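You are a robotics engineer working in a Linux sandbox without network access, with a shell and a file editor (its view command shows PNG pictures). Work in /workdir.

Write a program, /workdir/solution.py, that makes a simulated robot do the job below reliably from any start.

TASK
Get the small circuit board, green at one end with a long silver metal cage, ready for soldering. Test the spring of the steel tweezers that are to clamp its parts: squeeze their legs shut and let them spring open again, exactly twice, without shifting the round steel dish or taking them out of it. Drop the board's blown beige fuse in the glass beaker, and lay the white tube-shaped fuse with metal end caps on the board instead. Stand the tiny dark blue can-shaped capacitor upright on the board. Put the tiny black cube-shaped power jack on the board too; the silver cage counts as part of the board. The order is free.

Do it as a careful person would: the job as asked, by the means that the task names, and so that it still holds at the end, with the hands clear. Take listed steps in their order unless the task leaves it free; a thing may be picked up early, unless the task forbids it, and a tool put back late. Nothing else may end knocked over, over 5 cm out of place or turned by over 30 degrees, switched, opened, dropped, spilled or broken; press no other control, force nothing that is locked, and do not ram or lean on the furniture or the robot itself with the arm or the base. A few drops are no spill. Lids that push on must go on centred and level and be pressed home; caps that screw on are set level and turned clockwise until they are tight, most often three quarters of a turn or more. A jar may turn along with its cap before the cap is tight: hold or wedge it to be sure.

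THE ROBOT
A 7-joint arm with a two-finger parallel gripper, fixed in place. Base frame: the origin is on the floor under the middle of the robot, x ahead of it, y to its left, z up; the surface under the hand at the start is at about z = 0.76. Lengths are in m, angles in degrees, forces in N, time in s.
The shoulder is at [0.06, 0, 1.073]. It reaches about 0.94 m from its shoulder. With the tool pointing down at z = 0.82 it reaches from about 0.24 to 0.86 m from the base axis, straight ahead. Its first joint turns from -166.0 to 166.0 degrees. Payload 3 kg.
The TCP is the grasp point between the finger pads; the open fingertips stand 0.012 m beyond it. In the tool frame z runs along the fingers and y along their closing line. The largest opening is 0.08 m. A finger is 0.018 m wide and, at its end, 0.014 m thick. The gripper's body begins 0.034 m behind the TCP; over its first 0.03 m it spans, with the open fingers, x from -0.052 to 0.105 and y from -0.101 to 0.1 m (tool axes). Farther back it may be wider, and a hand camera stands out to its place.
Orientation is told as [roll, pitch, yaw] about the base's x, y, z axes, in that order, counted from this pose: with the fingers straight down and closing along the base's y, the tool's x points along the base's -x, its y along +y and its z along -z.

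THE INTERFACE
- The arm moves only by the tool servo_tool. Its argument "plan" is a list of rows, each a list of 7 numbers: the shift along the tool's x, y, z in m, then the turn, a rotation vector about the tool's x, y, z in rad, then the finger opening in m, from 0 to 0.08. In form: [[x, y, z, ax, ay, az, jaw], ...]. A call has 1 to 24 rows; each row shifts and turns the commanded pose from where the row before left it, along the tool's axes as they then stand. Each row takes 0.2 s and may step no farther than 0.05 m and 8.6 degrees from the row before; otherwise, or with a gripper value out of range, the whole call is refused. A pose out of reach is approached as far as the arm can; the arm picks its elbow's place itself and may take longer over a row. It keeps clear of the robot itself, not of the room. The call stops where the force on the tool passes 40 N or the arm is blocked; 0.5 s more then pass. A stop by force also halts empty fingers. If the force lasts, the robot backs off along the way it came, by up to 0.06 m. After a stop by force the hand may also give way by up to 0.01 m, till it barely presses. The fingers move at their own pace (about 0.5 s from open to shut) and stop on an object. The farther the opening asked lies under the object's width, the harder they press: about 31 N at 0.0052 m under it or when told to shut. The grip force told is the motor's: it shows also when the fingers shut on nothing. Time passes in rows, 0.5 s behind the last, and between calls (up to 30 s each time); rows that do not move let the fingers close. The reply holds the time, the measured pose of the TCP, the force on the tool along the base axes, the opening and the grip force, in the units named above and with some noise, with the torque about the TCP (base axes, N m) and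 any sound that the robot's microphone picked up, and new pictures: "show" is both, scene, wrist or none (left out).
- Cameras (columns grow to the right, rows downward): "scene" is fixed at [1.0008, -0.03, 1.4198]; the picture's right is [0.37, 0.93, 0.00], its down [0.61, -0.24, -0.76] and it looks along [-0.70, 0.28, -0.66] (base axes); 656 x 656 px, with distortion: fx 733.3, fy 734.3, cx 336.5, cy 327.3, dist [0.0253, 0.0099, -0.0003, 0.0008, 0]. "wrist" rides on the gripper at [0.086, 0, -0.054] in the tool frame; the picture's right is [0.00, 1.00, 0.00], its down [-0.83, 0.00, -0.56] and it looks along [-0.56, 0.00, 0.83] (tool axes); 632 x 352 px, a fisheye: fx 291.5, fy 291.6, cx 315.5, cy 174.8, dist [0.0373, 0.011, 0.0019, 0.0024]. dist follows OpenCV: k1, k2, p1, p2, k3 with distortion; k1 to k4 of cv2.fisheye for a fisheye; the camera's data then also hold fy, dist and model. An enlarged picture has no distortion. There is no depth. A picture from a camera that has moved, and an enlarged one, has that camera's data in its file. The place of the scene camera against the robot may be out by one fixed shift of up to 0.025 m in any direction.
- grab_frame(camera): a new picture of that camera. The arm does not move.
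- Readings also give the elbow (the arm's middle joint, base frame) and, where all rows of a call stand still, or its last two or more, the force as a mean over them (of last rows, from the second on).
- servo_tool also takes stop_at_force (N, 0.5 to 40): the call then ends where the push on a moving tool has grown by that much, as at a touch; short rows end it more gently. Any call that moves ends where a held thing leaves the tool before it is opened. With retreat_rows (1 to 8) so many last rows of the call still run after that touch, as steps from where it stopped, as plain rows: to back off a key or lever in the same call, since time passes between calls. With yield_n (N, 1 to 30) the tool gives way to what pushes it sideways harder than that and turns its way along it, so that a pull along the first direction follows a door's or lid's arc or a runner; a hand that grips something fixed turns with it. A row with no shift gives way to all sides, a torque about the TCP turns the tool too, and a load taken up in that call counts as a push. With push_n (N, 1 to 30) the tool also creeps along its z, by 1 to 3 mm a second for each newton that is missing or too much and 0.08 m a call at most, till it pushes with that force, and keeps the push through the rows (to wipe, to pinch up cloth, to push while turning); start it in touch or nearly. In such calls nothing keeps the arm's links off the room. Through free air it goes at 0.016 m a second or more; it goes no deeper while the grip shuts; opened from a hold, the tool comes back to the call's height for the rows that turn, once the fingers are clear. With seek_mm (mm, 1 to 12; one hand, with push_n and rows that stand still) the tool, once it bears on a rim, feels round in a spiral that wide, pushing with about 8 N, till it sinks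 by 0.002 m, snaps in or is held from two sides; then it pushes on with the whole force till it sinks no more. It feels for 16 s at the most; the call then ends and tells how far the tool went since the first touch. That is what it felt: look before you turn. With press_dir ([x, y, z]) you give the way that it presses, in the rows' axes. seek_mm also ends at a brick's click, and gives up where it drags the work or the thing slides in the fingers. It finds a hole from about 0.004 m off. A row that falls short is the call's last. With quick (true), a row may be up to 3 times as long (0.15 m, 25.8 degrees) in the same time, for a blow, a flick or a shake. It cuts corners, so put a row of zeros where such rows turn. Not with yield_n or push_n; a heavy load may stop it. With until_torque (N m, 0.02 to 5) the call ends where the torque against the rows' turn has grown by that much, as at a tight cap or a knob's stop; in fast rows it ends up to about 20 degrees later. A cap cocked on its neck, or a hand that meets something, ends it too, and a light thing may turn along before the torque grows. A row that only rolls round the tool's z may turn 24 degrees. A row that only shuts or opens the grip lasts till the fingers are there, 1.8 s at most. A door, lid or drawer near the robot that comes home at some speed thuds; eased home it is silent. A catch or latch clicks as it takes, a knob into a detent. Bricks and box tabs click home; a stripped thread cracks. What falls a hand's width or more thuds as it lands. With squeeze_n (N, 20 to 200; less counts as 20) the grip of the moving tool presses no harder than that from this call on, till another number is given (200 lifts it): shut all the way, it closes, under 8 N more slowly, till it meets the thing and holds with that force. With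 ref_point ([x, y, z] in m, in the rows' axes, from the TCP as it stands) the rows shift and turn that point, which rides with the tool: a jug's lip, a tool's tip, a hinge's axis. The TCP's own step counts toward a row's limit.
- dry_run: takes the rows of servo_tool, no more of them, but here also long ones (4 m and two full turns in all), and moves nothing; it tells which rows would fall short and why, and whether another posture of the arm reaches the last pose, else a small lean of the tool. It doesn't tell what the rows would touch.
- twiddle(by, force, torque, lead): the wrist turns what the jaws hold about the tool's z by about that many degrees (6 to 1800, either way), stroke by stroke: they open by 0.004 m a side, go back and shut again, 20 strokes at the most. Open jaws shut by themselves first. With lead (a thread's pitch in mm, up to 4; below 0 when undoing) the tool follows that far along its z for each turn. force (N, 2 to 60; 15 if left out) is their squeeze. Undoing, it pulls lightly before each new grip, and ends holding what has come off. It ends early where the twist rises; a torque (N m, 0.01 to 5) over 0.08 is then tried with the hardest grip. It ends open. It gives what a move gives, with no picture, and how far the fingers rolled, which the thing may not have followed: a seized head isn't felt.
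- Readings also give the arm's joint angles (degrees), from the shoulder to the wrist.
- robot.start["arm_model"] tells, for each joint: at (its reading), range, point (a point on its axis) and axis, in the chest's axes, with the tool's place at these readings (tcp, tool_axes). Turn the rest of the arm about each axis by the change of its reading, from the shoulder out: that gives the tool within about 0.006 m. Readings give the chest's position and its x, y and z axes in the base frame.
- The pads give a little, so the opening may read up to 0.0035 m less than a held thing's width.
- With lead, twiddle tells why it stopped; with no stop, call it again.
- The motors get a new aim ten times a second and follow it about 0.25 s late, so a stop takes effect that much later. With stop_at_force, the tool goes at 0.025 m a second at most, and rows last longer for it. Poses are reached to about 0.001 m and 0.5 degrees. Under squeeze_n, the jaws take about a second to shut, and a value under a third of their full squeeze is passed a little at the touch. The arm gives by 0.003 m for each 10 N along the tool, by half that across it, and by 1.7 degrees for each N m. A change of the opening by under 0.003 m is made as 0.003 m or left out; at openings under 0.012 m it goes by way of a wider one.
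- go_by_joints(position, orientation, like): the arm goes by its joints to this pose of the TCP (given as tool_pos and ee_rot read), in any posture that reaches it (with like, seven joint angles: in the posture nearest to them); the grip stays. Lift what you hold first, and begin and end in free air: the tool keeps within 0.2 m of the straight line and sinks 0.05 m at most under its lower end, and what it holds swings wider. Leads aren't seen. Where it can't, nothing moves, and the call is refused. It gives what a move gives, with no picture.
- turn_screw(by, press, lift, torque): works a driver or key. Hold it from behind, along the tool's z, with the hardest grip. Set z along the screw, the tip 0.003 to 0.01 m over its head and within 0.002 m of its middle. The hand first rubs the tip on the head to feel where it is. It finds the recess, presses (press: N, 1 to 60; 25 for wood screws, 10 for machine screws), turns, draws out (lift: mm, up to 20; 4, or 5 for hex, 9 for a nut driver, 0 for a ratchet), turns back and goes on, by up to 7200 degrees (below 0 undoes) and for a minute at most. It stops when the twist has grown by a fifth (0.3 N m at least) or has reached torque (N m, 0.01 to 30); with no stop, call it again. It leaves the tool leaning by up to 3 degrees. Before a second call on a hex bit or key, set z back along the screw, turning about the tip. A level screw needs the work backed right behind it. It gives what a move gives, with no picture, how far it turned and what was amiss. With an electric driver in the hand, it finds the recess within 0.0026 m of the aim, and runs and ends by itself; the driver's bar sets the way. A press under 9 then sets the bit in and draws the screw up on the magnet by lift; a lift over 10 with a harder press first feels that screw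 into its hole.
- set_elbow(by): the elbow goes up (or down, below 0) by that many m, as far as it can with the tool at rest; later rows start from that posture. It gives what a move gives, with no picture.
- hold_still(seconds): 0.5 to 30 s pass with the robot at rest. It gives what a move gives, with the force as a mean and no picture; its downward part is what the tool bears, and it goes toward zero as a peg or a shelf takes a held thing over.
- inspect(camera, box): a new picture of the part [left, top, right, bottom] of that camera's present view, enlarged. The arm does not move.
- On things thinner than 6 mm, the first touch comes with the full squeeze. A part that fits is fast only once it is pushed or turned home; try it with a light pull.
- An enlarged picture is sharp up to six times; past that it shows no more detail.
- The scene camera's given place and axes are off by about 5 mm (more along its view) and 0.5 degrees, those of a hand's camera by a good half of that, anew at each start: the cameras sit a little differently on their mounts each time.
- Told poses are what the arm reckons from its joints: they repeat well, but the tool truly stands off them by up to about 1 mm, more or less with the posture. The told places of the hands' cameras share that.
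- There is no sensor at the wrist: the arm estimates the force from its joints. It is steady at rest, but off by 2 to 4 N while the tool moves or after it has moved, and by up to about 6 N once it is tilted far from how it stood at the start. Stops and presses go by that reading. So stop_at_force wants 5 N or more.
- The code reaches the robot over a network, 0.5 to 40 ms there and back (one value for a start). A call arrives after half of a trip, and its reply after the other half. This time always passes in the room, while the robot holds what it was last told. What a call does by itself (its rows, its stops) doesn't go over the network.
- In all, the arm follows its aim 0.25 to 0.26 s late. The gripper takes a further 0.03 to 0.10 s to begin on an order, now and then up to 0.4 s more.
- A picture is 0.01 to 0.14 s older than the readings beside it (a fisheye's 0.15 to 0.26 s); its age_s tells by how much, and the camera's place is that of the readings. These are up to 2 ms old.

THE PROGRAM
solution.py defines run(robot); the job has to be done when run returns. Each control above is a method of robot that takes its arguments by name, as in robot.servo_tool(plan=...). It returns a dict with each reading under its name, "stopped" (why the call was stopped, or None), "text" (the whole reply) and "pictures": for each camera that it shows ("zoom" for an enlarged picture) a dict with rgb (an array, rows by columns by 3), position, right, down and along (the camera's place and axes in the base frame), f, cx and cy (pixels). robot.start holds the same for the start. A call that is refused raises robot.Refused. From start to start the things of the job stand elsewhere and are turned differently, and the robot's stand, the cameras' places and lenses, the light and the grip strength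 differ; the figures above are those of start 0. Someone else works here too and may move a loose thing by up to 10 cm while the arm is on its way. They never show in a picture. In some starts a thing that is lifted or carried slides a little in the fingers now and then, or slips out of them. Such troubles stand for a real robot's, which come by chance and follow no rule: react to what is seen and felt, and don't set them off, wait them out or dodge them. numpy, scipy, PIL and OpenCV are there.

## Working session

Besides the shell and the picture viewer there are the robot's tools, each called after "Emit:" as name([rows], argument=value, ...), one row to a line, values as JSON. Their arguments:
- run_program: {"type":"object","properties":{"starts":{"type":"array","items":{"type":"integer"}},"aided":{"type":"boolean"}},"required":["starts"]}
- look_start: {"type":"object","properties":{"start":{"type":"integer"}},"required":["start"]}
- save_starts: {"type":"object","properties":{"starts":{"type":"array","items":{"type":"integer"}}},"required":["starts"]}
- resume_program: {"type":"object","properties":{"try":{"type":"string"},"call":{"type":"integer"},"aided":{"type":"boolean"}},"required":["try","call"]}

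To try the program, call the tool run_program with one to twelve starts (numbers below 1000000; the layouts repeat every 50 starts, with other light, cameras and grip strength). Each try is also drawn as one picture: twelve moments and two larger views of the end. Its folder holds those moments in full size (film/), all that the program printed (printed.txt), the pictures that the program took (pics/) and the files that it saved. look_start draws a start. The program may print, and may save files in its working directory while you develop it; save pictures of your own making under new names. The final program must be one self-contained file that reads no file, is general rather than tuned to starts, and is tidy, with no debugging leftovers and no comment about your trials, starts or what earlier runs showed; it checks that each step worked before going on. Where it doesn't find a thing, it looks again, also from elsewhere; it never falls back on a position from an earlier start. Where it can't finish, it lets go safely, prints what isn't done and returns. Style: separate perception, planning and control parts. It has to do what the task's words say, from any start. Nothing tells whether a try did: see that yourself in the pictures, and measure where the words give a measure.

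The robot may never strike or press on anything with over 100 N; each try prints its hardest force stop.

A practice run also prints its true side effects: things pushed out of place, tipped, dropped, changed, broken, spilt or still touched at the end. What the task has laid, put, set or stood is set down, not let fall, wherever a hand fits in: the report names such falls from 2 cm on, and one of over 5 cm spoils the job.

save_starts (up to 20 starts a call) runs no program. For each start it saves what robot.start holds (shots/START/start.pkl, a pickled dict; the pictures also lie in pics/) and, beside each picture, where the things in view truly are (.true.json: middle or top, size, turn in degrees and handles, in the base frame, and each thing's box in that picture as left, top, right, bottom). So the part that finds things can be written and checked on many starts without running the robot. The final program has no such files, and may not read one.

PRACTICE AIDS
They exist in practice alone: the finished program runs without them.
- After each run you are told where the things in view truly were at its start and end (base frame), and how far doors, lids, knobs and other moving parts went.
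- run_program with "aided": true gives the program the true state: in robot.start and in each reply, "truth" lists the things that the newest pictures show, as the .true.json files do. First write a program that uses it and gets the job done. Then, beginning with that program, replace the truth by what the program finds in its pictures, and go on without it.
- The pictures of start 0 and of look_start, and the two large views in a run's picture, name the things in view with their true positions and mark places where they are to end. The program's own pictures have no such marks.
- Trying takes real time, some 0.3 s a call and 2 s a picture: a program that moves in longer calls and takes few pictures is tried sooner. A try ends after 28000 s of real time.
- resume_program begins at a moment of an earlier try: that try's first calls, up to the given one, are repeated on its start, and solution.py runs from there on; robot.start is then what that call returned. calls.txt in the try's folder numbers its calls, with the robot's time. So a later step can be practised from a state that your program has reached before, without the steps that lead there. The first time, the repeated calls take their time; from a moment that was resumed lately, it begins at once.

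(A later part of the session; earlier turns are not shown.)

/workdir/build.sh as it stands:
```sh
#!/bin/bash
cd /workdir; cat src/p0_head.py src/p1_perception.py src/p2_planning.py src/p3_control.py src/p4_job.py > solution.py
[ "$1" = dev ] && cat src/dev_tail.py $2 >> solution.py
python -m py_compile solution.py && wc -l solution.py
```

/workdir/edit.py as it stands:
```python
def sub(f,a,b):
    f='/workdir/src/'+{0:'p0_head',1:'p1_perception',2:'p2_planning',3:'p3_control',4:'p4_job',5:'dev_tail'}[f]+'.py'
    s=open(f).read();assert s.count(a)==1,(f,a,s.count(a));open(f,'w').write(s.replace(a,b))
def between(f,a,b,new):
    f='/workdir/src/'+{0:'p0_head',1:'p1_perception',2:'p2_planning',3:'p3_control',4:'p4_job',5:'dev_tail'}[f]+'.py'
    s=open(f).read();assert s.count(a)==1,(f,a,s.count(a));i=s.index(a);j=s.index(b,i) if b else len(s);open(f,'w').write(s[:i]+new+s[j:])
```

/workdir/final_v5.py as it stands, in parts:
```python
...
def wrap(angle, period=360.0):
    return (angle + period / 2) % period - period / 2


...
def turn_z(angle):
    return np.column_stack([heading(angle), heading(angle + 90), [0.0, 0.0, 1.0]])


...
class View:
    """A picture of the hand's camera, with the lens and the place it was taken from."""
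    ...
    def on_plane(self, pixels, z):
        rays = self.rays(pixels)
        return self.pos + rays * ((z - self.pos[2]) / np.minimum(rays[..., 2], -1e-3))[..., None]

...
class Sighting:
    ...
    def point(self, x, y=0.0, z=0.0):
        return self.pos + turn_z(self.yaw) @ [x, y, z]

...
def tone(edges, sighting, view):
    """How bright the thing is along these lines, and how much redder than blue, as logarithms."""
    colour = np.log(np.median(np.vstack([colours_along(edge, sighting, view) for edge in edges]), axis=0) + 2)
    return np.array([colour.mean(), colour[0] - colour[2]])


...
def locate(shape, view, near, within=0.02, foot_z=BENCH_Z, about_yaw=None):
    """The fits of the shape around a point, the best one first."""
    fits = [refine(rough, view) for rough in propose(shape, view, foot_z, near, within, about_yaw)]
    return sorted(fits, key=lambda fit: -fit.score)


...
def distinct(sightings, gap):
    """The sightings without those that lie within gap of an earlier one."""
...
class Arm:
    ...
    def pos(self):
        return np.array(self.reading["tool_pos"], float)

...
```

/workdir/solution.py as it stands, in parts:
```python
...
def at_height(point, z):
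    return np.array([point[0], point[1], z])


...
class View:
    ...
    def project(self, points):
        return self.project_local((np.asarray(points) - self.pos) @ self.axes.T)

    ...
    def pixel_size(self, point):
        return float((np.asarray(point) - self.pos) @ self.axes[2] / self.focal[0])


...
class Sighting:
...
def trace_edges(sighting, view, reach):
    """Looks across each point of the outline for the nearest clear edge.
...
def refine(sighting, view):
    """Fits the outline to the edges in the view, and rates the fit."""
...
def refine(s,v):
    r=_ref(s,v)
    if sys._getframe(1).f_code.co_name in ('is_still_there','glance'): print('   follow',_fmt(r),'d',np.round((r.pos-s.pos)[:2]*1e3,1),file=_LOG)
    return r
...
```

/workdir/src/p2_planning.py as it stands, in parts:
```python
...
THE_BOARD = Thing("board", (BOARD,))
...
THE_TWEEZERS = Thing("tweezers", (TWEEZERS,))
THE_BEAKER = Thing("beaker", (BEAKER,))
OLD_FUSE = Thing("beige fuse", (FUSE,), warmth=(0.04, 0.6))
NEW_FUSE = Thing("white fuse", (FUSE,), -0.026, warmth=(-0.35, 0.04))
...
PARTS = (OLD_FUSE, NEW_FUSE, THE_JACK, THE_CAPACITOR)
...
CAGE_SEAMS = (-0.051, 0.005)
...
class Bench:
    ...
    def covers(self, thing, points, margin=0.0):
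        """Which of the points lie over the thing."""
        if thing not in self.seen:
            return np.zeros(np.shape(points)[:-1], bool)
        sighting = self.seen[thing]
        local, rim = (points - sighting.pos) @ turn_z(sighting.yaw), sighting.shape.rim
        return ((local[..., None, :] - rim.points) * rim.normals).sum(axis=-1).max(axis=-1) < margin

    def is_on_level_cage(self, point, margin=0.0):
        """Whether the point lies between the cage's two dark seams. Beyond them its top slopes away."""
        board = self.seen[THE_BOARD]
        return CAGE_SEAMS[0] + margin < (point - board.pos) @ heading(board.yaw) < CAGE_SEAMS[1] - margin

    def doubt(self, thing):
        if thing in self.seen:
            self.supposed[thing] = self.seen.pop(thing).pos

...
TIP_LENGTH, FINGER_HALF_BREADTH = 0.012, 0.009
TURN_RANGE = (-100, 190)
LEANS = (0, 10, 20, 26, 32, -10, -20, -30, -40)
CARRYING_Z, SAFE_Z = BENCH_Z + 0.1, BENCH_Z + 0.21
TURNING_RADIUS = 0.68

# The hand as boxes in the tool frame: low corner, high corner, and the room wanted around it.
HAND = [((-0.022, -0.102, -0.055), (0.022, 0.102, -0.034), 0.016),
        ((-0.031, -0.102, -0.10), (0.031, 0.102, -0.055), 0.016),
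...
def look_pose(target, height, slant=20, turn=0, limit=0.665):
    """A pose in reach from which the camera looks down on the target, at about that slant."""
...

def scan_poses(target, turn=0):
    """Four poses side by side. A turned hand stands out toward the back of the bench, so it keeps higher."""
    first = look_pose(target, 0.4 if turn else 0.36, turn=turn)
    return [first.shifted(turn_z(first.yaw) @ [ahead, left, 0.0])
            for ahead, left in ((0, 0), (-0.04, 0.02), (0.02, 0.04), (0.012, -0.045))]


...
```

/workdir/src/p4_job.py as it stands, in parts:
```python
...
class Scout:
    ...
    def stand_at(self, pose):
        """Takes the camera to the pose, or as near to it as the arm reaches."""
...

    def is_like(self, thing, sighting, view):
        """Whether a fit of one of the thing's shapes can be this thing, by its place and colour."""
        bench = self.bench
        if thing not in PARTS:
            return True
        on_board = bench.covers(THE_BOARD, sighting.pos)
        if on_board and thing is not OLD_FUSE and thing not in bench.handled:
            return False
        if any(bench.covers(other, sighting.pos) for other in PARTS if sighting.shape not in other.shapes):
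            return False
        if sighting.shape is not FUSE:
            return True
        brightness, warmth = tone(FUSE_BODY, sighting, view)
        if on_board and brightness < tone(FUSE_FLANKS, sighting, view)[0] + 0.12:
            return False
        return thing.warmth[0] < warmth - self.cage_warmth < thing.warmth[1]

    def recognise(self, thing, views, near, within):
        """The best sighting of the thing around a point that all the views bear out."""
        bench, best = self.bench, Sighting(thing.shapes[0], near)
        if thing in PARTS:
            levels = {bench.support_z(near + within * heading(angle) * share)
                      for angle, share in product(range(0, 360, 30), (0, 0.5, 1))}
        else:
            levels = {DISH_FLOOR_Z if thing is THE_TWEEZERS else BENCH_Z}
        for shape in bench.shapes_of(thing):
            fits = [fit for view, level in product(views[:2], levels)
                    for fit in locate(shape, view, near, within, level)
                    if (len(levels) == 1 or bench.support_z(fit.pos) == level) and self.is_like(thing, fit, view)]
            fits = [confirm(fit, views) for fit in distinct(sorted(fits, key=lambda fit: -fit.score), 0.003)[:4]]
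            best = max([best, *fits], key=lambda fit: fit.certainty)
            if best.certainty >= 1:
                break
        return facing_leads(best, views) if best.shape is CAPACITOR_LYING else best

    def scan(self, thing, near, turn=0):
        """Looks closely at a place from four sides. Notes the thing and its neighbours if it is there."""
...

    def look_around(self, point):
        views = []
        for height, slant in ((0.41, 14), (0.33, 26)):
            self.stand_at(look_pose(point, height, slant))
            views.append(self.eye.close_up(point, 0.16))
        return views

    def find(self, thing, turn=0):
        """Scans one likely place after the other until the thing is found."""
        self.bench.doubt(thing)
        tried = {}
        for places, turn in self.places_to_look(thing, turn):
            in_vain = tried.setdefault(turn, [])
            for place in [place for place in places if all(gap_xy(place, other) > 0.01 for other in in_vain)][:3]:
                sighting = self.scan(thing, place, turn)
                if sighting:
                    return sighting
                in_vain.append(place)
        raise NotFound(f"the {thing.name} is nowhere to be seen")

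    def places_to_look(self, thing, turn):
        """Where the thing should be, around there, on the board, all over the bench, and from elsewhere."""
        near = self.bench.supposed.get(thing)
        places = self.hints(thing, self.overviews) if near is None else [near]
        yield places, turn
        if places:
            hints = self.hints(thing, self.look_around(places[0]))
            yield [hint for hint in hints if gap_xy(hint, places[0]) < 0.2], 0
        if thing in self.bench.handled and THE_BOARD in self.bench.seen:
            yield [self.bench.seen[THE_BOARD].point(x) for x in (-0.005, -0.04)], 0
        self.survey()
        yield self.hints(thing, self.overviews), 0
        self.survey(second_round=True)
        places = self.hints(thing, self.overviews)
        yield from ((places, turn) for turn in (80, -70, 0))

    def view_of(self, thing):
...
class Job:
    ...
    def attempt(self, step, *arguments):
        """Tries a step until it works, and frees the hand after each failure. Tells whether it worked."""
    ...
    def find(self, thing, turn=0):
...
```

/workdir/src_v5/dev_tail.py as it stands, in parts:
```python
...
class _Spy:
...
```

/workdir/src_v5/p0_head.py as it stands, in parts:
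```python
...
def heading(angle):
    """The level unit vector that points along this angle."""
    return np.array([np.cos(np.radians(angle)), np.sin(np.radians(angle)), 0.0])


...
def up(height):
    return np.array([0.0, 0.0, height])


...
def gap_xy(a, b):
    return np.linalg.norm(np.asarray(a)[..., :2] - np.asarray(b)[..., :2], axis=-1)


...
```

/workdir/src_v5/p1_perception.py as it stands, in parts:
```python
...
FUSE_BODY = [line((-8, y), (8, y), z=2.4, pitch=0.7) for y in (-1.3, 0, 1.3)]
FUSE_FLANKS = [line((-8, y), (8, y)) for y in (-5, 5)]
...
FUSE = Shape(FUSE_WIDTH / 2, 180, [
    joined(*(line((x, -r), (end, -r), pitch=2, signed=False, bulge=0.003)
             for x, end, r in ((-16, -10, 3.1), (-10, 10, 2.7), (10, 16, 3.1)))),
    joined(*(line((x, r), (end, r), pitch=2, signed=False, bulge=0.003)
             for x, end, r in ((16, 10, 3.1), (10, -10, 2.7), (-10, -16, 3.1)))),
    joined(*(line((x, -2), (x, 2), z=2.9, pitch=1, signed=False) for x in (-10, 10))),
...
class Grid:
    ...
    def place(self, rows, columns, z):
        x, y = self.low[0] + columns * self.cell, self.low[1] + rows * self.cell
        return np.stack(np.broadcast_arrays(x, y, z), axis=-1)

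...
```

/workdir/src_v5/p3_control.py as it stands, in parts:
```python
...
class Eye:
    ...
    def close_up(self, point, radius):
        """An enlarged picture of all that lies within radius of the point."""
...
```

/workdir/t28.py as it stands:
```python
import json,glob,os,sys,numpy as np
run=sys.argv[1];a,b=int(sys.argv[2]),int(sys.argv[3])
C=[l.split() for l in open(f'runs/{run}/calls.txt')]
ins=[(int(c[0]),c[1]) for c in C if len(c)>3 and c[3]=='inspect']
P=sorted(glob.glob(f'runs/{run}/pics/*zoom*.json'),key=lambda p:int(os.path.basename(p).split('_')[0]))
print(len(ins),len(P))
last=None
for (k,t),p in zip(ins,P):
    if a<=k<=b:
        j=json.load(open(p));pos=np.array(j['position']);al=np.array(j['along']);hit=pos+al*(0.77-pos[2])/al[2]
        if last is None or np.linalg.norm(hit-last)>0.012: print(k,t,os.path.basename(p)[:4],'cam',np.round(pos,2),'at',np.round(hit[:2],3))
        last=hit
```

View /workdir/v/a.png

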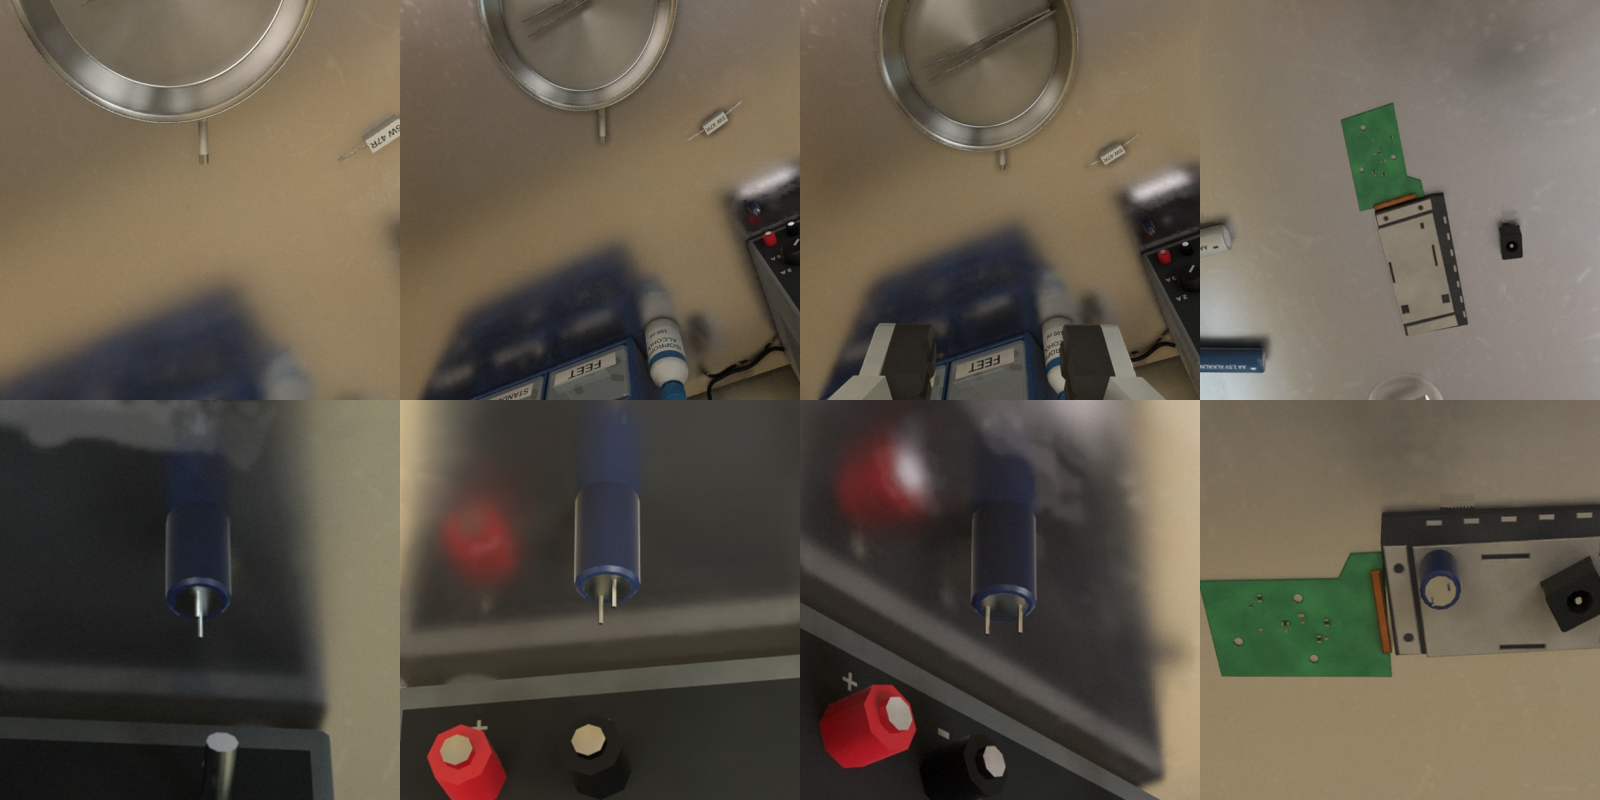

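```bash
cd /workdir; nproc; cat > t34.py <<'E'
import sys,glob,os,json,cv2,numpy as np,random
from multiprocessing import Pool
import final_v5 as S
def load(p):
    j=json.load(open(p[:-4]+'.json'));j['rgb']=cv2.imread(p)[...,::-1];return S.View(j)
def work(p):
    cv2.setNumThreads(1)
    v=load(p)
    if v.pos[2]<1.0: return []
    c=v.on_plane((v.size-1)/2,0.766)
    span=np.linalg.norm(v.on_plane([0,v.size[1]/2],0.766)-c)
    if span>0.13: return []
    b=S.locate(S.BOARD,v,c,0.029)
    if not b or b[0].score<0.85: return []
    b=b[0];out=[]
    for lev in (S.BENCH_Z,S.CAGE_Z):
        for x in (-0.05,-0.02,0.01,0.045):
            for f in S.distinct(S.locate(S.FUSE,v,b.point(x),0.025,lev),0.003):
                if f.score>0.45:
                    l=(f.pos-b.pos)@S.turn_z(b.yaw)*1000
                    br,w=S.tone(S.FUSE_BODY,f,v);fl=S.tone(S.FUSE_FLANKS,f,v)[0]
                    out.append((p,lev,l[0],l[1],S.wrap(f.yaw-b.yaw,180),f.score,br-fl))
    return out or [(p,0,0,0,0,0,0)]
if __name__=='__main__':
    P=[]
    for r in sorted(glob.glob('runs/03[479]_start*')):
        Q=sorted(glob.glob(r+'/pics/*zoom*.png'),key=lambda p:int(os.path.basename(p).split('_')[0]))
        P+=Q[-12:-8:2]+Q[-6:-5]+(Q[::4] if r.endswith('039_start423') else [])
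    R=sum(Pool().map(work,P),[])
    print(len(P),len({r[0] for r in R}))
    import pickle;pickle.dump(R,open('ff.pkl','wb'))
    from collections import defaultdict
    G=defaultdict(list)
    for p,lev,x,y,a,s,d in R:
        if lev: G[(lev,int(round(x/5))*5,int(round(y/5))*5,int(round(abs(a)/30))*30)].append((s,d))
    for k in sorted(G):
        a=np.array(G[k]);print(k,len(a),'score %.2f..%.2f'%(a[:,0].min(),a[:,0].max()),'d %.2f..%.2f'%(a[:,1].min(),a[:,1].max()))
E
time timeout 560 python t34.py
```

```text
2
155 38
(0.76, -60, -10, 90) 7 score 0.46..0.60 d 0.19..0.38
(0.76, -60, 0, 90) 2 score 0.45..0.49 d 0.21..0.23
(0.76, -55, -10, 90) 13 score 0.46..0.52 d 0.10..0.62
(0.76, -50, -20, 0) 2 score 0.47..0.49 d -0.73..-0.63
(0.76, -50, -5, 90) 1 score 0.46..0.46 d 0.11..0.11
(0.76, -45, -20, 0) 10 score 0.46..0.51 d -0.80..0.07
(0.76, -40, -20, 0) 1 score 0.54..0.54 d -0.74..-0.74
(0.76, -35, -20, 0) 6 score 0.45..0.51 d -0.72..-0.51
(0.76, -25, -20, 0) 1 score 0.47..0.47 d -0.86..-0.86
(0.76, -25, 0, 90) 12 score 0.78..0.89 d 0.61..0.67
(0.76, -20, 0, 0) 14 score 0.60..0.79 d 0.39..0.43
(0.76, -20, 0, 30) 9 score 0.70..0.81 d 0.65..0.67
(0.76, -20, 0, 90) 6 score 0.73..0.88 d 0.64..0.68
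(0.76, -15, -15, 0) 1 score 0.50..0.50 d -0.51..-0.51
(0.76, -10, -20, 0) 1 score 0.46..0.46 d -0.82..-0.82
(0.76, -10, -15, 0) 1 score 0.46..0.46 d -0.80..-0.80
(0.76, -10, -10, 0) 2 score 0.45..0.46 d 0.03..0.04
(0.76, -5, 10, 0) 1 score 0.46..0.46 d 0.00..0.00
(0.76, -5, 15, 0) 9 score 0.45..0.54 d -0.11..0.09
(0.76, 0, -15, 0) 5 score 0.45..0.50 d -0.51..-0.44
(0.76, 0, -10, 0) 50 score 0.47..0.55 d 0.36..0.83
(0.76, 5, 0, 90) 2 score 0.46..0.46 d -0.06..-0.06
(0.76, 10, 0, 90) 98 score 0.49..0.68 d 0.24..0.86
(0.76, 25, 15, 0) 1 score 0.47..0.47 d -0.01..-0.01
(0.76, 45, 0, 0) 27 score 0.46..0.50 d -0.40..-0.27
(0.76, 45, 5, 0) 1 score 0.49..0.49 d 0.02..0.02
(0.76, 50, 0, 0) 1 score 0.48..0.48 d -0.30..-0.30
(0.76, 55, 10, 90) 2 score 0.45..0.47 d -0.41..-0.30
(0.76, 60, 5, 90) 1 score 0.49..0.49 d -0.30..-0.30
(0.766, -60, -10, 90) 1 score 0.51..0.51 d 0.62..0.62
(0.766, -55, -10, 90) 15 score 0.45..0.62 d 0.05..0.45
(0.766, -55, -5, 90) 3 score 0.46..0.60 d 0.09..0.36
(0.766, -50, -20, 0) 7 score 0.46..0.54 d -0.74..-0.41
(0.766, -50, -10, 90) 3 score 0.45..0.47 d 0.08..0.39
(0.766, -50, -5, 90) 2 score 0.46..0.46 d 0.04..0.04
(0.766, -45, -20, 0) 7 score 0.45..0.54 d -0.79..-0.60
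(0.766, -40, -20, 0) 2 score 0.45..0.58 d -0.77..0.09
(0.766, -35, -20, 0) 4 score 0.45..0.50 d -0.74..-0.57
(0.766, -25, -20, 0) 2 score 0.46..0.47 d -0.86..-0.76
(0.766, -25, -5, 90) 2 score 0.84..0.84 d 0.67..0.67
(0.766, -25, 0, 90) 9 score 0.83..0.90 d 0.60..0.66
(0.766, -20, -20, 0) 1 score 0.46..0.46 d -0.74..-0.74
(0.766, -20, -5, 30) 9 score 0.80..0.85 d 0.64..0.66
(0.766, -20, -5, 90) 3 score 0.91..0.91 d 0.64..0.64
(0.766, -20, 0, 0) 15 score 0.75..0.93 d 0.38..0.40
(0.766, -20, 0, 90) 3 score 0.86..0.86 d 0.68..0.68
(0.766, -15, -20, 0) 1 score 0.48..0.48 d -0.83..-0.83
(0.766, -10, -10, 0) 1 score 0.45..0.45 d 0.04..0.04
(0.766, -10, 10, 0) 2 score 0.45..0.45 d -0.03..-0.03
(0.766, -5, -20, 0) 5 score 0.46..0.46 d -0.85..-0.05
(0.766, -5, -10, 0) 7 score 0.49..0.51 d 0.37..0.69
(0.766, -5, 10, 0) 5 score 0.48..0.54 d -0.06..0.09
(0.766, 0, -20, 0) 8 score 0.47..0.59 d -0.80..-0.43
(0.766, 0, -15, 0) 9 score 0.46..0.53 d 0.34..0.80
(0.766, 0, -10, 0) 42 score 0.46..0.54 d 0.35..0.89
(0.766, 5, -20, 0) 1 score 0.50..0.50 d -0.02..-0.02
(0.766, 10, 0, 90) 89 score 0.45..0.63 d 0.21..0.57
(0.766, 10, 5, 90) 2 score 0.55..0.57 d 0.22..0.22
(0.766, 15, 5, 90) 2 score 0.50..0.50 d -0.64..-0.64
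(0.766, 20, 10, 0) 2 score 0.45..0.47 d -0.01..-0.00
(0.766, 25, -5, 0) 1 score 0.45..0.45 d -0.03..-0.03
(0.766, 25, 15, 0) 1 score 0.50..0.50 d -0.37..-0.37
(0.766, 45, -5, 0) 3 score 0.45..0.47 d -0.39..-0.33
(0.766, 55, 5, 90) 3 score 0.49..0.50 d -0.38..-0.30
(0.766, 55, 10, 90) 21 score 0.45..0.50 d -0.44..-0.24
(0.766, 60, 0, 90) 1 score 0.46..0.46 d -0.39..-0.39
(0.766, 60, 5, 90) 2 score 0.46..0.46 d -0.43..-0.37
(0.766, 60, 10, 90) 7 score 0.45..0.51 d -0.40..-0.26
(0.766, 60, 15, 90) 1 score 0.46..0.46 d -0.30..-0.30
real	1m11.092s
user	2m12.172s
sys	0m1.451s
```

```bash
cd /workdir; cat > t35.py <<'E'
import sys,glob,os,json,cv2,numpy as np
from multiprocessing import Pool
import final_v5 as S
from t34 import load
N=['JACK','JACK_ON_SIDE','JACK_ON_END','CAPACITOR','CAPACITOR_LYING']
def work(p):
    cv2.setNumThreads(1)
    v=load(p)
    if v.pos[2]<1.0: return []
    c=v.on_plane((v.size-1)/2,0.766)
    if np.linalg.norm(v.on_plane([0,v.size[1]/2],0.766)-c)>0.13: return []
    b=S.locate(S.BOARD,v,c,0.029)
    if not b or b[0].score<0.85: return []
    b=b[0];out=[]
    for n in N:
      for lev in (S.BENCH_Z,S.CAGE_Z):
        for x in (-0.045,0.0,0.045):
            for f in S.distinct(S.locate(getattr(S,n),v,b.point(x),0.025,lev),0.003):
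                if f.certainty>0.7:
                    l=(f.pos-b.pos)@S.turn_z(b.yaw)*1000
                    out.append((p,n,l[0],l[1],f.certainty))
    return out
if __name__=='__main__':
    P=[]
    for r in sorted(glob.glob('runs/03[479]_start*')):
        Q=sorted(glob.glob(r+'/pics/*zoom*.png'),key=lambda p:int(os.path.basename(p).split('_')[0]))
        P+=Q[-12:-8:2]+Q[-6:-5]+Q[20:70:7]+(Q[::4] if r.endswith('039_start423') else [])
    R=sum(Pool().map(work,P),[])
    print(len(P),len({r[0] for r in R}))
    from collections import defaultdict
    G=defaultdict(list)
    for p,n,x,y,s in R: G[(n,int(round(x/10))*10,int(round(y/10))*10)].append(s)
    for k in sorted(G): print(k,len(G[k]),'%.2f..%.2f'%(min(G[k]),max(G[k])))
E
time timeout 570 python t35.py
echo; cat runs/0[23]*/log.txt 2>/dev/null| grep -E "(scan beige fuse.*-> S|recognise white fuse S).*0\.7692\]" | sed -E 's/.*(beige|white).*sc (0\.[0-9]+).*/\1 \2/' | sort | uniq -c | awk '{printf "%s:%s:%s ",$2,$3,$1}'
```

```text
299 27
('CAPACITOR', -10, 0) 19 1.23..1.32
('CAPACITOR', 0, -10) 14 1.18..1.27
('CAPACITOR', 0, 0) 13 1.17..1.32
('CAPACITOR', 10, 0) 16 1.01..1.24
('JACK', -50, -10) 1 1.40..1.40
('JACK', -50, 0) 17 1.28..1.44
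('JACK', -40, 0) 5 1.36..1.45
('JACK', -30, 0) 57 1.28..1.46
('JACK_ON_END', 10, 10) 1 0.72..0.72
('JACK_ON_END', 20, 10) 1 0.74..0.74

beige:0.70:1 beige:0.71:3 beige:0.72:1 beige:0.73:4 beige:0.74:4 beige:0.75:3 beige:0.76:6 beige:0.77:7 beige:0.78:7 beige:0.79:9 beige:0.80:10 beige:0.81:5 beige:0.82:5 beige:0.83:1 beige:0.84:1 white:0.41:1 white:0.48:3 white:0.49:6 white:0.50:4 white:0.51:3 white:0.54:2 white:0.55:1 white:0.56:2 white:0.57:5 white:0.58:2 white:0.59:3 white:0.60:5 white:0.61:3 white:0.62:3 white:0.63:1 white:0.80:2 white:0.81:3 white:0.82:5 white:0.83:1 white:0.84:4 white:0.85:9 white:0.86:7 white:0.87:19 white:0.88:15 white:0.89:19 white:0.90:17 white:0.91:10 white:0.92:9 white:0.93:7 white:0.94:3 white:0.95:1 
real	5m24.612s
user	10m24.098s
sys	0m12.567s
```

```bash
cd /workdir; python - <<'E'
from edit import sub,between
between(2,'    def is_on_level_cage(','    def doubt(','''    def is_on_level_cage(self, points, margin=0.0):
        """Whether the points lie between the cage's two dark seams. Beyond them its top slopes away."""
        board = self.seen[THE_BOARD]
        along = (points - board.pos) @ heading(board.yaw)
        return bool(np.all((along > CAGE_SEAMS[0] + margin) & (along < CAGE_SEAMS[1] - margin)))

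''')
sub(2,'''def scan_poses(target, turn=0):
    """Four poses side by side. A turned hand stands out toward the back of the bench, so it keeps higher."""
    first = look_pose(target, 0.4 if turn else 0.36, turn=turn)
''','''def search_poses(target, turn):
    return [look_pose(target, 0.41, 14, turn), look_pose(target, TURNED_LOOK_HEIGHT if turn else 0.33, 26, turn)]


def scan_poses(target, turn):
    first = look_pose(target, TURNED_LOOK_HEIGHT if turn else 0.36, turn=turn)
''')
sub(2,'''TURNING_RADIUS = 0.68
''','''TURNING_RADIUS = 0.68
# A turned hand stands out toward the tall things at the back of the bench, so it looks from higher up.
TURNED_LOOK_HEIGHT = 0.4
''')
between(4,'    def is_like(','    def recognise(','''    def suits_place(self, thing, sighting):
        """Whether a fit of one of the thing's shapes can be this thing, by its place."""
        bench = self.bench
        if thing not in PARTS:
            return True
        if bench.covers(THE_BOARD, sighting.pos) and thing is not OLD_FUSE and thing not in bench.handled:
            return False
        # The plates beyond the cage's seams have nearly the outline of a fuse, so only a clear fit counts there.
        if (sighting.shape is FUSE and sighting.certainty < 1.2 and bench.covers(THE_BOARD, sighting.pos, 0.003)
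                and not bench.is_on_level_cage(sighting.rim)):
            return False
        return not any(bench.covers(other, sighting.pos) for other in PARTS if sighting.shape not in other.shapes)

    def suits_colour(self, thing, sighting, view):
        """Whether a fit of a fuse's shape has the colour of this fuse. Other shapes test their own colours."""
        if sighting.shape is not FUSE:
            return True
        brightness, warmth = tone(FUSE_BODY, sighting, view)
        if self.bench.covers(THE_BOARD, sighting.pos) and brightness < tone(FUSE_FLANKS, sighting, view)[0] + 0.12:
            return False
        return thing.warmth[0] < warmth - self.cage_warmth < thing.warmth[1]

    def is_like(self, thing, sighting, view):
        return self.suits_place(thing, sighting) and self.suits_colour(thing, sighting, view)

''')
sub(4,'''            best = max([best, *fits], key=lambda fit: fit.certainty)
''','''            best = max([best, *(fit for fit in fits if self.suits_place(thing, fit))], key=lambda fit: fit.certainty)
''')
between(4,'    def look_around(','    def find(self, thing, turn=0):\n        """Scans','''    def look_around(self, point, turn):
        views = []
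        for pose in search_poses(point, turn):
            self.stand_at(pose)
            views.append(self.eye.close_up(point, 0.16))
        return views

''')
sub(4,'''        """Where the thing should be, around there, on the board, all over the bench, and from elsewhere."""''','''        """Where the thing should be, around there from three sides, on the board, and all over the bench."""''')
sub(4,'''        if places:
            hints = self.hints(thing, self.look_around(places[0]))
            yield [hint for hint in hints if gap_xy(hint, places[0]) < 0.2], 0
''','''        for place, side in product(places[:1], SIDES):
            hints = self.hints(thing, self.look_around(place, side))
            yield [hint for hint in hints if gap_xy(hint, place) < 0.2], side
''')
sub(4,'''        yield from ((places, turn) for turn in (80, -70, 0))
''','''        yield from ((places, side) for side in reversed(SIDES))
''')
sub(2,'''TURN_RANGE = (-100, 190)
''','''TURN_RANGE = (-100, 190)
SIDES = (0, 80, -70)
''')
E
sed -i 's/yield from ((places, side) for side in reversed(SIDES))/yield from ((places, side) for side in (*SIDES[1:], 0))/' src/p4_job.py
./build.sh dev; awk 'length>120' src/p*.py; sed -n 170,182p runs/039_start423/calls.txt
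```

```text
1799 solution.py
170 361.6 s inspect
171 364.9 s servo_tool
172 365.0 s inspect
173 367.7 s servo_tool
174 370.5 s servo_tool
175 371.4 s servo_tool
176 372.7 s servo_tool
177 373.6 s servo_tool
178 375.9 s servo_tool
179 378.3 s servo_tool
180 378.3 s inspect
181 378.3 s grab_frame
182 380.5 s servo_tool
```

```bash
cd /workdir; cat > tail_res.py <<'E'


def run(robot):
    spy=_Spy(robot)
    spy.start=dict(robot.start,pictures={c:robot.grab_frame(camera=c)['pictures'][c] for c in ('scene','wrist')})
    job=Job(spy); job.attempt(job.get_bearings); job.find(THE_TWEEZERS); job.find(THE_BEAKER)
    b=job.bench; b.handled|={OLD_FUSE,NEW_FUSE}; job.slipped.add(NEW_FUSE)
    print('board scans',[job.scout.scan(NEW_FUSE,b.seen[THE_BOARD].point(x),t) is not None for x in (0.005,-0.05) for t in (0,80)])
    b.supposed[NEW_FUSE]=np.array([0.7065,0.2259,0.8281])
    print('moved',job.attempt(job.move_part,NEW_FUSE)); job.attempt(job.withdraw)
E
./build.sh dev tail_res.py
```

```text
1809 solution.py
```

Emit:
resume_program(try="runs/039_start423", call=178)

```text
start 423: the program ran to its end; ended at 989 s after 314 calls; force stops 0; side effects: none; picture: runs/040_start423/film.png
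truly, at the start (base frame, m): tweezers leg middle [0.591, 0.179, 0.778], turned to -0.0 degrees (shut 0.0, open 5.0); beige ceramic fuse middle [0.378, 0.428, 0.769], turned -45.0 degrees; small glass beaker middle [0.326, 0.508, 0.788], turned -168.0 degrees; blue capacitor middle [0.719, 0.401, 0.77], turned -170.0 degrees; card slot board middle [0.392, 0.414, 0.763], turned -45.0 degrees; white ceramic fuse middle [0.699, 0.222, 0.763], turned -21.0 degrees; spare power jack middle [0.344, 0.388, 0.765], turned 43.0 degrees; coin cell middle [0.364, 0.555, 0.762], turned -45.0 degrees; blue penlight cell middle [0.435, 0.541, 0.767], turned 35.0 degrees; grey penlight cell middle [0.484, 0.492, 0.767], turned 49.0 degrees; spare processor chip middle [0.378, 0.605, 0.762], turned -39.0 degrees
truly, at the end (base frame, m): tweezers leg middle [0.591, 0.179, 0.778], turned to -0.0 degrees (shut 0.0, open 5.0); beige ceramic fuse middle [0.33, 0.507, 0.772], turned -117.0 degrees; small glass beaker middle [0.326, 0.508, 0.788], turned -168.0 degrees; blue capacitor middle [0.719, 0.401, 0.77], turned -170.0 degrees; card slot board middle [0.392, 0.414, 0.763], turned -45.0 degrees; white ceramic fuse middle [0.689, 0.221, 0.763], turned 20.0 degrees; spare power jack middle [0.344, 0.388, 0.765], turned 43.0 degrees; steel tweezers middle [0.597, 0.182, 0.778], turned -48.0 degrees; steel parts dish middle [0.605, 0.174, 0.781], turned -46.0 degrees; power resistor middle [0.654, 0.322, 0.765], turned -35.0 degrees
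truly, parts that move: tweezers leg turns from 0 (shut) to 5 (open) degrees: -0 at the start, -0 to 5.3 on the way, -0 at the end; solder station heat knob turns from 0 (shut) to 180 (open) degrees: 0 at the start, 0 to 0 on the way, 0 at the end; supply volts knob turns from 0 (shut) to 270 (open) degrees: 0 at the start, 0 to 0 on the way, 0 at the end; supply current limit knob turns from 0 (shut) to 270 (open) degrees: 0 at the start, 0 to 0 on the way, 0 at the end; supply power switch turns from 0 (shut) to 40 (open) degrees: -0 at the start, -0 to -0 on the way, -0 at the end; middle left parts cabinet drawer slides from 0 (shut) to 125 (open) mm: 0 at the start, 0 to 0 on the way, 0 at the end; top left parts cabinet drawer slides from 0 (shut) to 125 (open) mm: 0 at the start, 0 to 0 on the way, 0 at the end; multimeter dial turns from 0 (shut) to 144 (open) degrees: 0 at the start, 0 to 0 on the way, 0 at the end
board scans [False, False, False, False]
Trouble in move_part: the white fuse is nowhere to be seen
moved False
```

```bash
cd /workdir; grep -v "follow\|set_jaws" runs/040_start423/log.txt | cut -c1-170 | sed -n 8,50p; head -3 runs/040_start423/calls.txt; wc -l runs/040_start423/calls.txt; python t28.py 040_start423 0 900 | sed -n 45,75p
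```

```text
73 hints beaker [., .] -> [[0.3259 0.5079 0.815 ], [0.5417 0.5257 0.815 ]]
85 scan beaker [0.3259 0.5079 0.815 ] 0 -> S([0.3263 0.5082 0.815 ] yaw 0.0 sc 0.89)
   recognise white fuse S([0.4084 0.3945 0.7632] yaw 140.0 sc 0.37)
90 scan white fuse [0.3938 0.4113 0.766 ] 0 -> None
   recognise white fuse S([0.4117 0.3928 0.7632] yaw 138.7 sc 0.41)
95 scan white fuse [0.3938 0.4113 0.766 ] 80 -> None
   recognise white fuse S([0.359  0.4182 0.7692] yaw 138.4 sc 0.39)
100 scan white fuse [0.3549 0.4501 0.766 ] 0 -> None
   recognise white fuse S([0.3553 0.4232 0.7692] yaw 138.7 sc 0.43)
105 scan white fuse [0.3549 0.4501 0.766 ] 80 -> None
   recognise white fuse S([0.6893 0.2078 0.7632] yaw 114.1 sc 0.42)
111 scan white fuse [0.7065 0.2259 0.8281] 0 -> None
115 hints white fuse [., .] -> [[0.7508 0.4243 0.7632], [0.574  0.2    0.7632]]
   recognise white fuse S([0.5651 0.2034 0.7782] yaw 130.1 sc 0.36)
120 scan white fuse [0.574  0.2    0.7632] 0 -> None
124 hints white fuse [., .] -> [[0.6538 0.3276 0.7632], [0.484  0.5098 0.7632]]
   recognise white fuse S([0.6372 0.3379 0.7632] yaw 146.1 sc 0.42)
129 scan white fuse [0.6538 0.3276 0.7632] 80 -> None
   recognise white fuse S([0.6774 0.2014 0.7632] yaw 94.6 sc 0.42)
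134 scan white fuse [0.694  0.2233 0.7632] 80 -> None
139 hints white fuse [., .] -> [[0.5942 0.1105 0.7632], [0.6882 0.221  0.7632]]
   recognise white fuse S([0.6111 0.0866 0.7632] yaw 0.9 sc 0.29)
144 scan white fuse [0.5942 0.1105 0.7632] -70 -> None
   recognise white fuse S([0.6864 0.2258 0.7632] yaw 25.7 sc 0.41)
149 scan white fuse [0.6882 0.221  0.7632] -70 -> None
   recognise white fuse S([0.6375 0.1451 0.7782] yaw 133.3 sc 0.32)
154 scan white fuse [0.6257 0.1408 0.7632] -70 -> None
   recognise white fuse S([0.3581 0.4194 0.7692] yaw 138.9 sc 0.44)
159 scan white fuse [0.3867 0.4184 0.766 ] 0 -> None
   recognise white fuse S([0.356  0.4214 0.7692] yaw 138.4 sc 0.40)
164 scan white fuse [0.3619 0.4431 0.766 ] 0 -> None
183 hints white fuse [., .] -> [[0.4004 0.4077 0.7632], [0.6575 0.3153 0.7632]]
   recognise white fuse S([0.4067 0.396  0.7632] yaw 142.1 sc 0.38)
189 scan white fuse [0.4004 0.4077 0.7632] 0 -> None
   recognise white fuse S([0.6587 0.3244 0.7632] yaw 144.3 sc 0.20)
194 scan white fuse [0.6575 0.3153 0.7632] 0 -> None
   recognise white fuse S([0.4731 0.4843 0.7632] yaw 43.9 sc 0.44)
199 scan white fuse [0.5002 0.5    0.7632] 0 -> None
244 hints white fuse [., .] -> [[0.4897 0.4989 0.7632], [0.4434 0.382  0.7632]]
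   recognise white fuse S([0.4889 0.5    0.7632] yaw 49.8 sc 0.46)
249 scan white fuse [0.4897 0.4989 0.7632] 80 -> None
   recognise white fuse S([0.4126 0.3947 0.7632] yaw 160.2 sc 0.45)
254 scan white fuse [0.4434 0.382  0.7632] 80 -> None
1 0.8 s servo_tool
2 6.1 s servo_tool
3 7.0 s servo_tool
492 runs/040_start423/calls.txt
141 297.3 334_ cam [0.41 0.16 1.12] at [0.631 0.239]
143 300.5 336_ cam [0.72 0.12 1.17] at [0.685 0.395]
145 303.6 338_ cam [0.73 0.03 1.16] at [0.695 0.296]
151 311.7 340_ cam [0.7  0.19 1.16] at [0.619 0.444]
153 315.9 343_ cam [0.69 0.14 1.16] at [0.614 0.4  ]
156 335.9 345_ cam [0.71 0.08 1.16] at [0.676 0.344]
159 338.1 348_ cam [0.7  0.04 1.16] at [0.665 0.299]
162 341.8 352_ cam [0.64 0.31 1.17] at [0.809 0.09 ]
165 344.2 354_ cam [0.59 0.38 1.16] at [0.751 0.173]
170 361.6 356_ cam [0.52 0.24 1.16] at [0.656 0.006]
172 365.0 359_ cam [0.52 0.28 1.16] at [0.652 0.055]
183 382.8 361_ cam [0.6  0.34 1.16] at [0.761 0.128]
185 386.2 364_ cam [0.59 0.38 1.16] at [0.752 0.17 ]
187 389.6 366_ cam [0.55 0.26 1.16] at [0.691 0.038]
189 392.9 369_ cam [0.54 0.31 1.16] at [0.685 0.086]
191 396.7 371_ cam [0.3  0.32 1.12] at [0.46  0.496]
193 400.5 374_ cam [0.26 0.31 1.12] at [0.418 0.481]
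195 404.3 377_ cam [0.28 0.34 1.12] at [0.429 0.528]
197 408.0 380_ cam [0.24 0.32 1.12] at [0.389 0.507]
199 411.8 383_ cam [ 0.24 -0.14  1.17] at [ 0.477 -0.27 ]
202 448.4 385_ cam [0.28 0.01 1.17] at [0.55  0.026]
205 450.6 387_ cam [0.23 0.16 1.17] at [0.455 0.315]
208 454.4 389_ cam [0.11 0.26 1.17] at [0.218 0.509]
211 456.8 391_ cam [0.23 0.53 1.17] at [0.34  0.784]
215 468.0 393_ cam [0.43 0.39 1.17] at [0.625 0.581]
217 472.6 395_ cam [0.55 0.19 1.17] at [0.806 0.273]
218 472.6 397_ cam [ 0.58 -0.05  1.17] at [ 0.848 -0.08 ]
220 477.2 400_ cam [ 0.51 -0.28  1.17] at [ 0.746 -0.416]
221 477.2 403_ cam [0.31 0.31 1.12] at [0.477 0.484]
223 482.2 406_ cam [0.27 0.3  1.12] at [0.432 0.469]
224 482.2 408_ cam [0.54 0.26 1.12] at [0.756 0.36 ]
```

```bash
cd /workdir; python - <<'E'
import cv2,numpy as np,glob,os,json
import solution as S
from t34 import load
f=np.array([0.689,0.221,0.763]);t=[]
for i in (336,338,345,348,352,354,361,364):
    v=load(f'runs/040_start423/pics/{i}_zoom.png');px=v.project(f);h=int(0.035/v.pixel_size(f))
    c=cv2.getRectSubPix(v.rgb[...,::-1].copy(),(2*h,2*h),tuple(map(float,px)));c=cv2.resize(c,(400,400),interpolation=cv2.INTER_CUBIC)
    s=S.refine(S.Sighting(S.FUSE,S.at_height(f,0.7632),20.0),v);fits=S.locate(S.FUSE,v,f,0.008)
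    _,off,cl=S.trace_edges(s,v,0.001)
    print(i,np.round(v.pos,2),'px mm',round(v.pixel_size(f)*1e3,2),'score',round(s.score,2),round(fits[0].score,2),np.round(fits[0].pos,4),'edges',np.round(np.bincount(S.FUSE.edge_of,cl)/np.bincount(S.FUSE.edge_of),2),'plain',round(S.FUSE.tests[0](s,v),2),'tone',np.round(S.tone(S.FUSE_BODY,s,v),2))
    cv2.putText(c,str(i),(5,20),0,0.7,(0,0,255),2);t.append(c)
cv2.imwrite('v/a.png',np.vstack([np.hstack(t[:4]),np.hstack(t[4:])]))
E
grep -n "calibrate\|fingers" runs/040_start423/log.txt | cut -c1-200
```

```text
336 [0.72 0.12 1.17] px mm 0.62 score 0.35 0.45 [0.6929 0.2227 0.7632] edges [0.98 0.99 0.79 0.95] plain 0.41 tone [4.85 0.21]
338 [0.73 0.03 1.16] px mm 0.61 score 0.29 0.45 [0.6839 0.2134 0.7632] edges [0.98 0.98 0.9  0.5 ] plain 0.41 tone [4.69 0.23]
345 [0.71 0.08 1.16] px mm 0.33 score 0.13 0.37 [0.6832 0.213  0.7632] edges [0.93 0.84 0.08 0.08] plain 0.5 tone [4.86 0.24]
348 [0.7  0.04 1.16] px mm 0.33 score 0.31 0.31 [0.6872 0.2205 0.7632] edges [0.98 0.93 0.85 0.96] plain 0.43 tone [4.87 0.26]
352 [0.64 0.31 1.17] px mm 0.62 score 0.42 0.42 [0.689  0.222  0.7632] edges [0.99 0.99 0.87 0.97] plain 0.46 tone [4.66 0.24]
354 [0.59 0.38 1.16] px mm 0.61 score 0.37 0.41 [0.6836 0.22   0.7632] edges [0.99 0.92 0.61 0.96] plain 0.44 tone [4.8  0.23]
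361 [0.6  0.34 1.16] px mm 0.33 score 0.38 0.38 [0.6871 0.2274 0.7632] edges [0.92 0.89 0.84 0.89] plain 0.46 tone [4.76 0.25]
364 [0.59 0.38 1.16] px mm 0.33 score 0.38 0.4 [0.6873 0.2272 0.7632] edges [0.92 0.91 0.88 0.82] plain 0.47 tone [4.77 0.24]
6:fingers [(np.float64(0.96), [-0.8, 0.2]), (np.float64(0.85), [-1.0, -0.4]), (np.float64(0.93), [-1.5, -0.1]), (np.float64(0.87), [-0.9, 0.2])]
7:48 calibrate S([0.3903 0.4148 0.766 ] yaw 315.1 sc 1.00) [., .] [[S([0.3119 0.4681 0.9338] yaw -31.2 sc 0.00), .], [S([0.3873 0.4417 0.9338] yaw 48.5 sc 0.00), .]] -> [ 0.0007  0.0007 -0.0007  0.   
```

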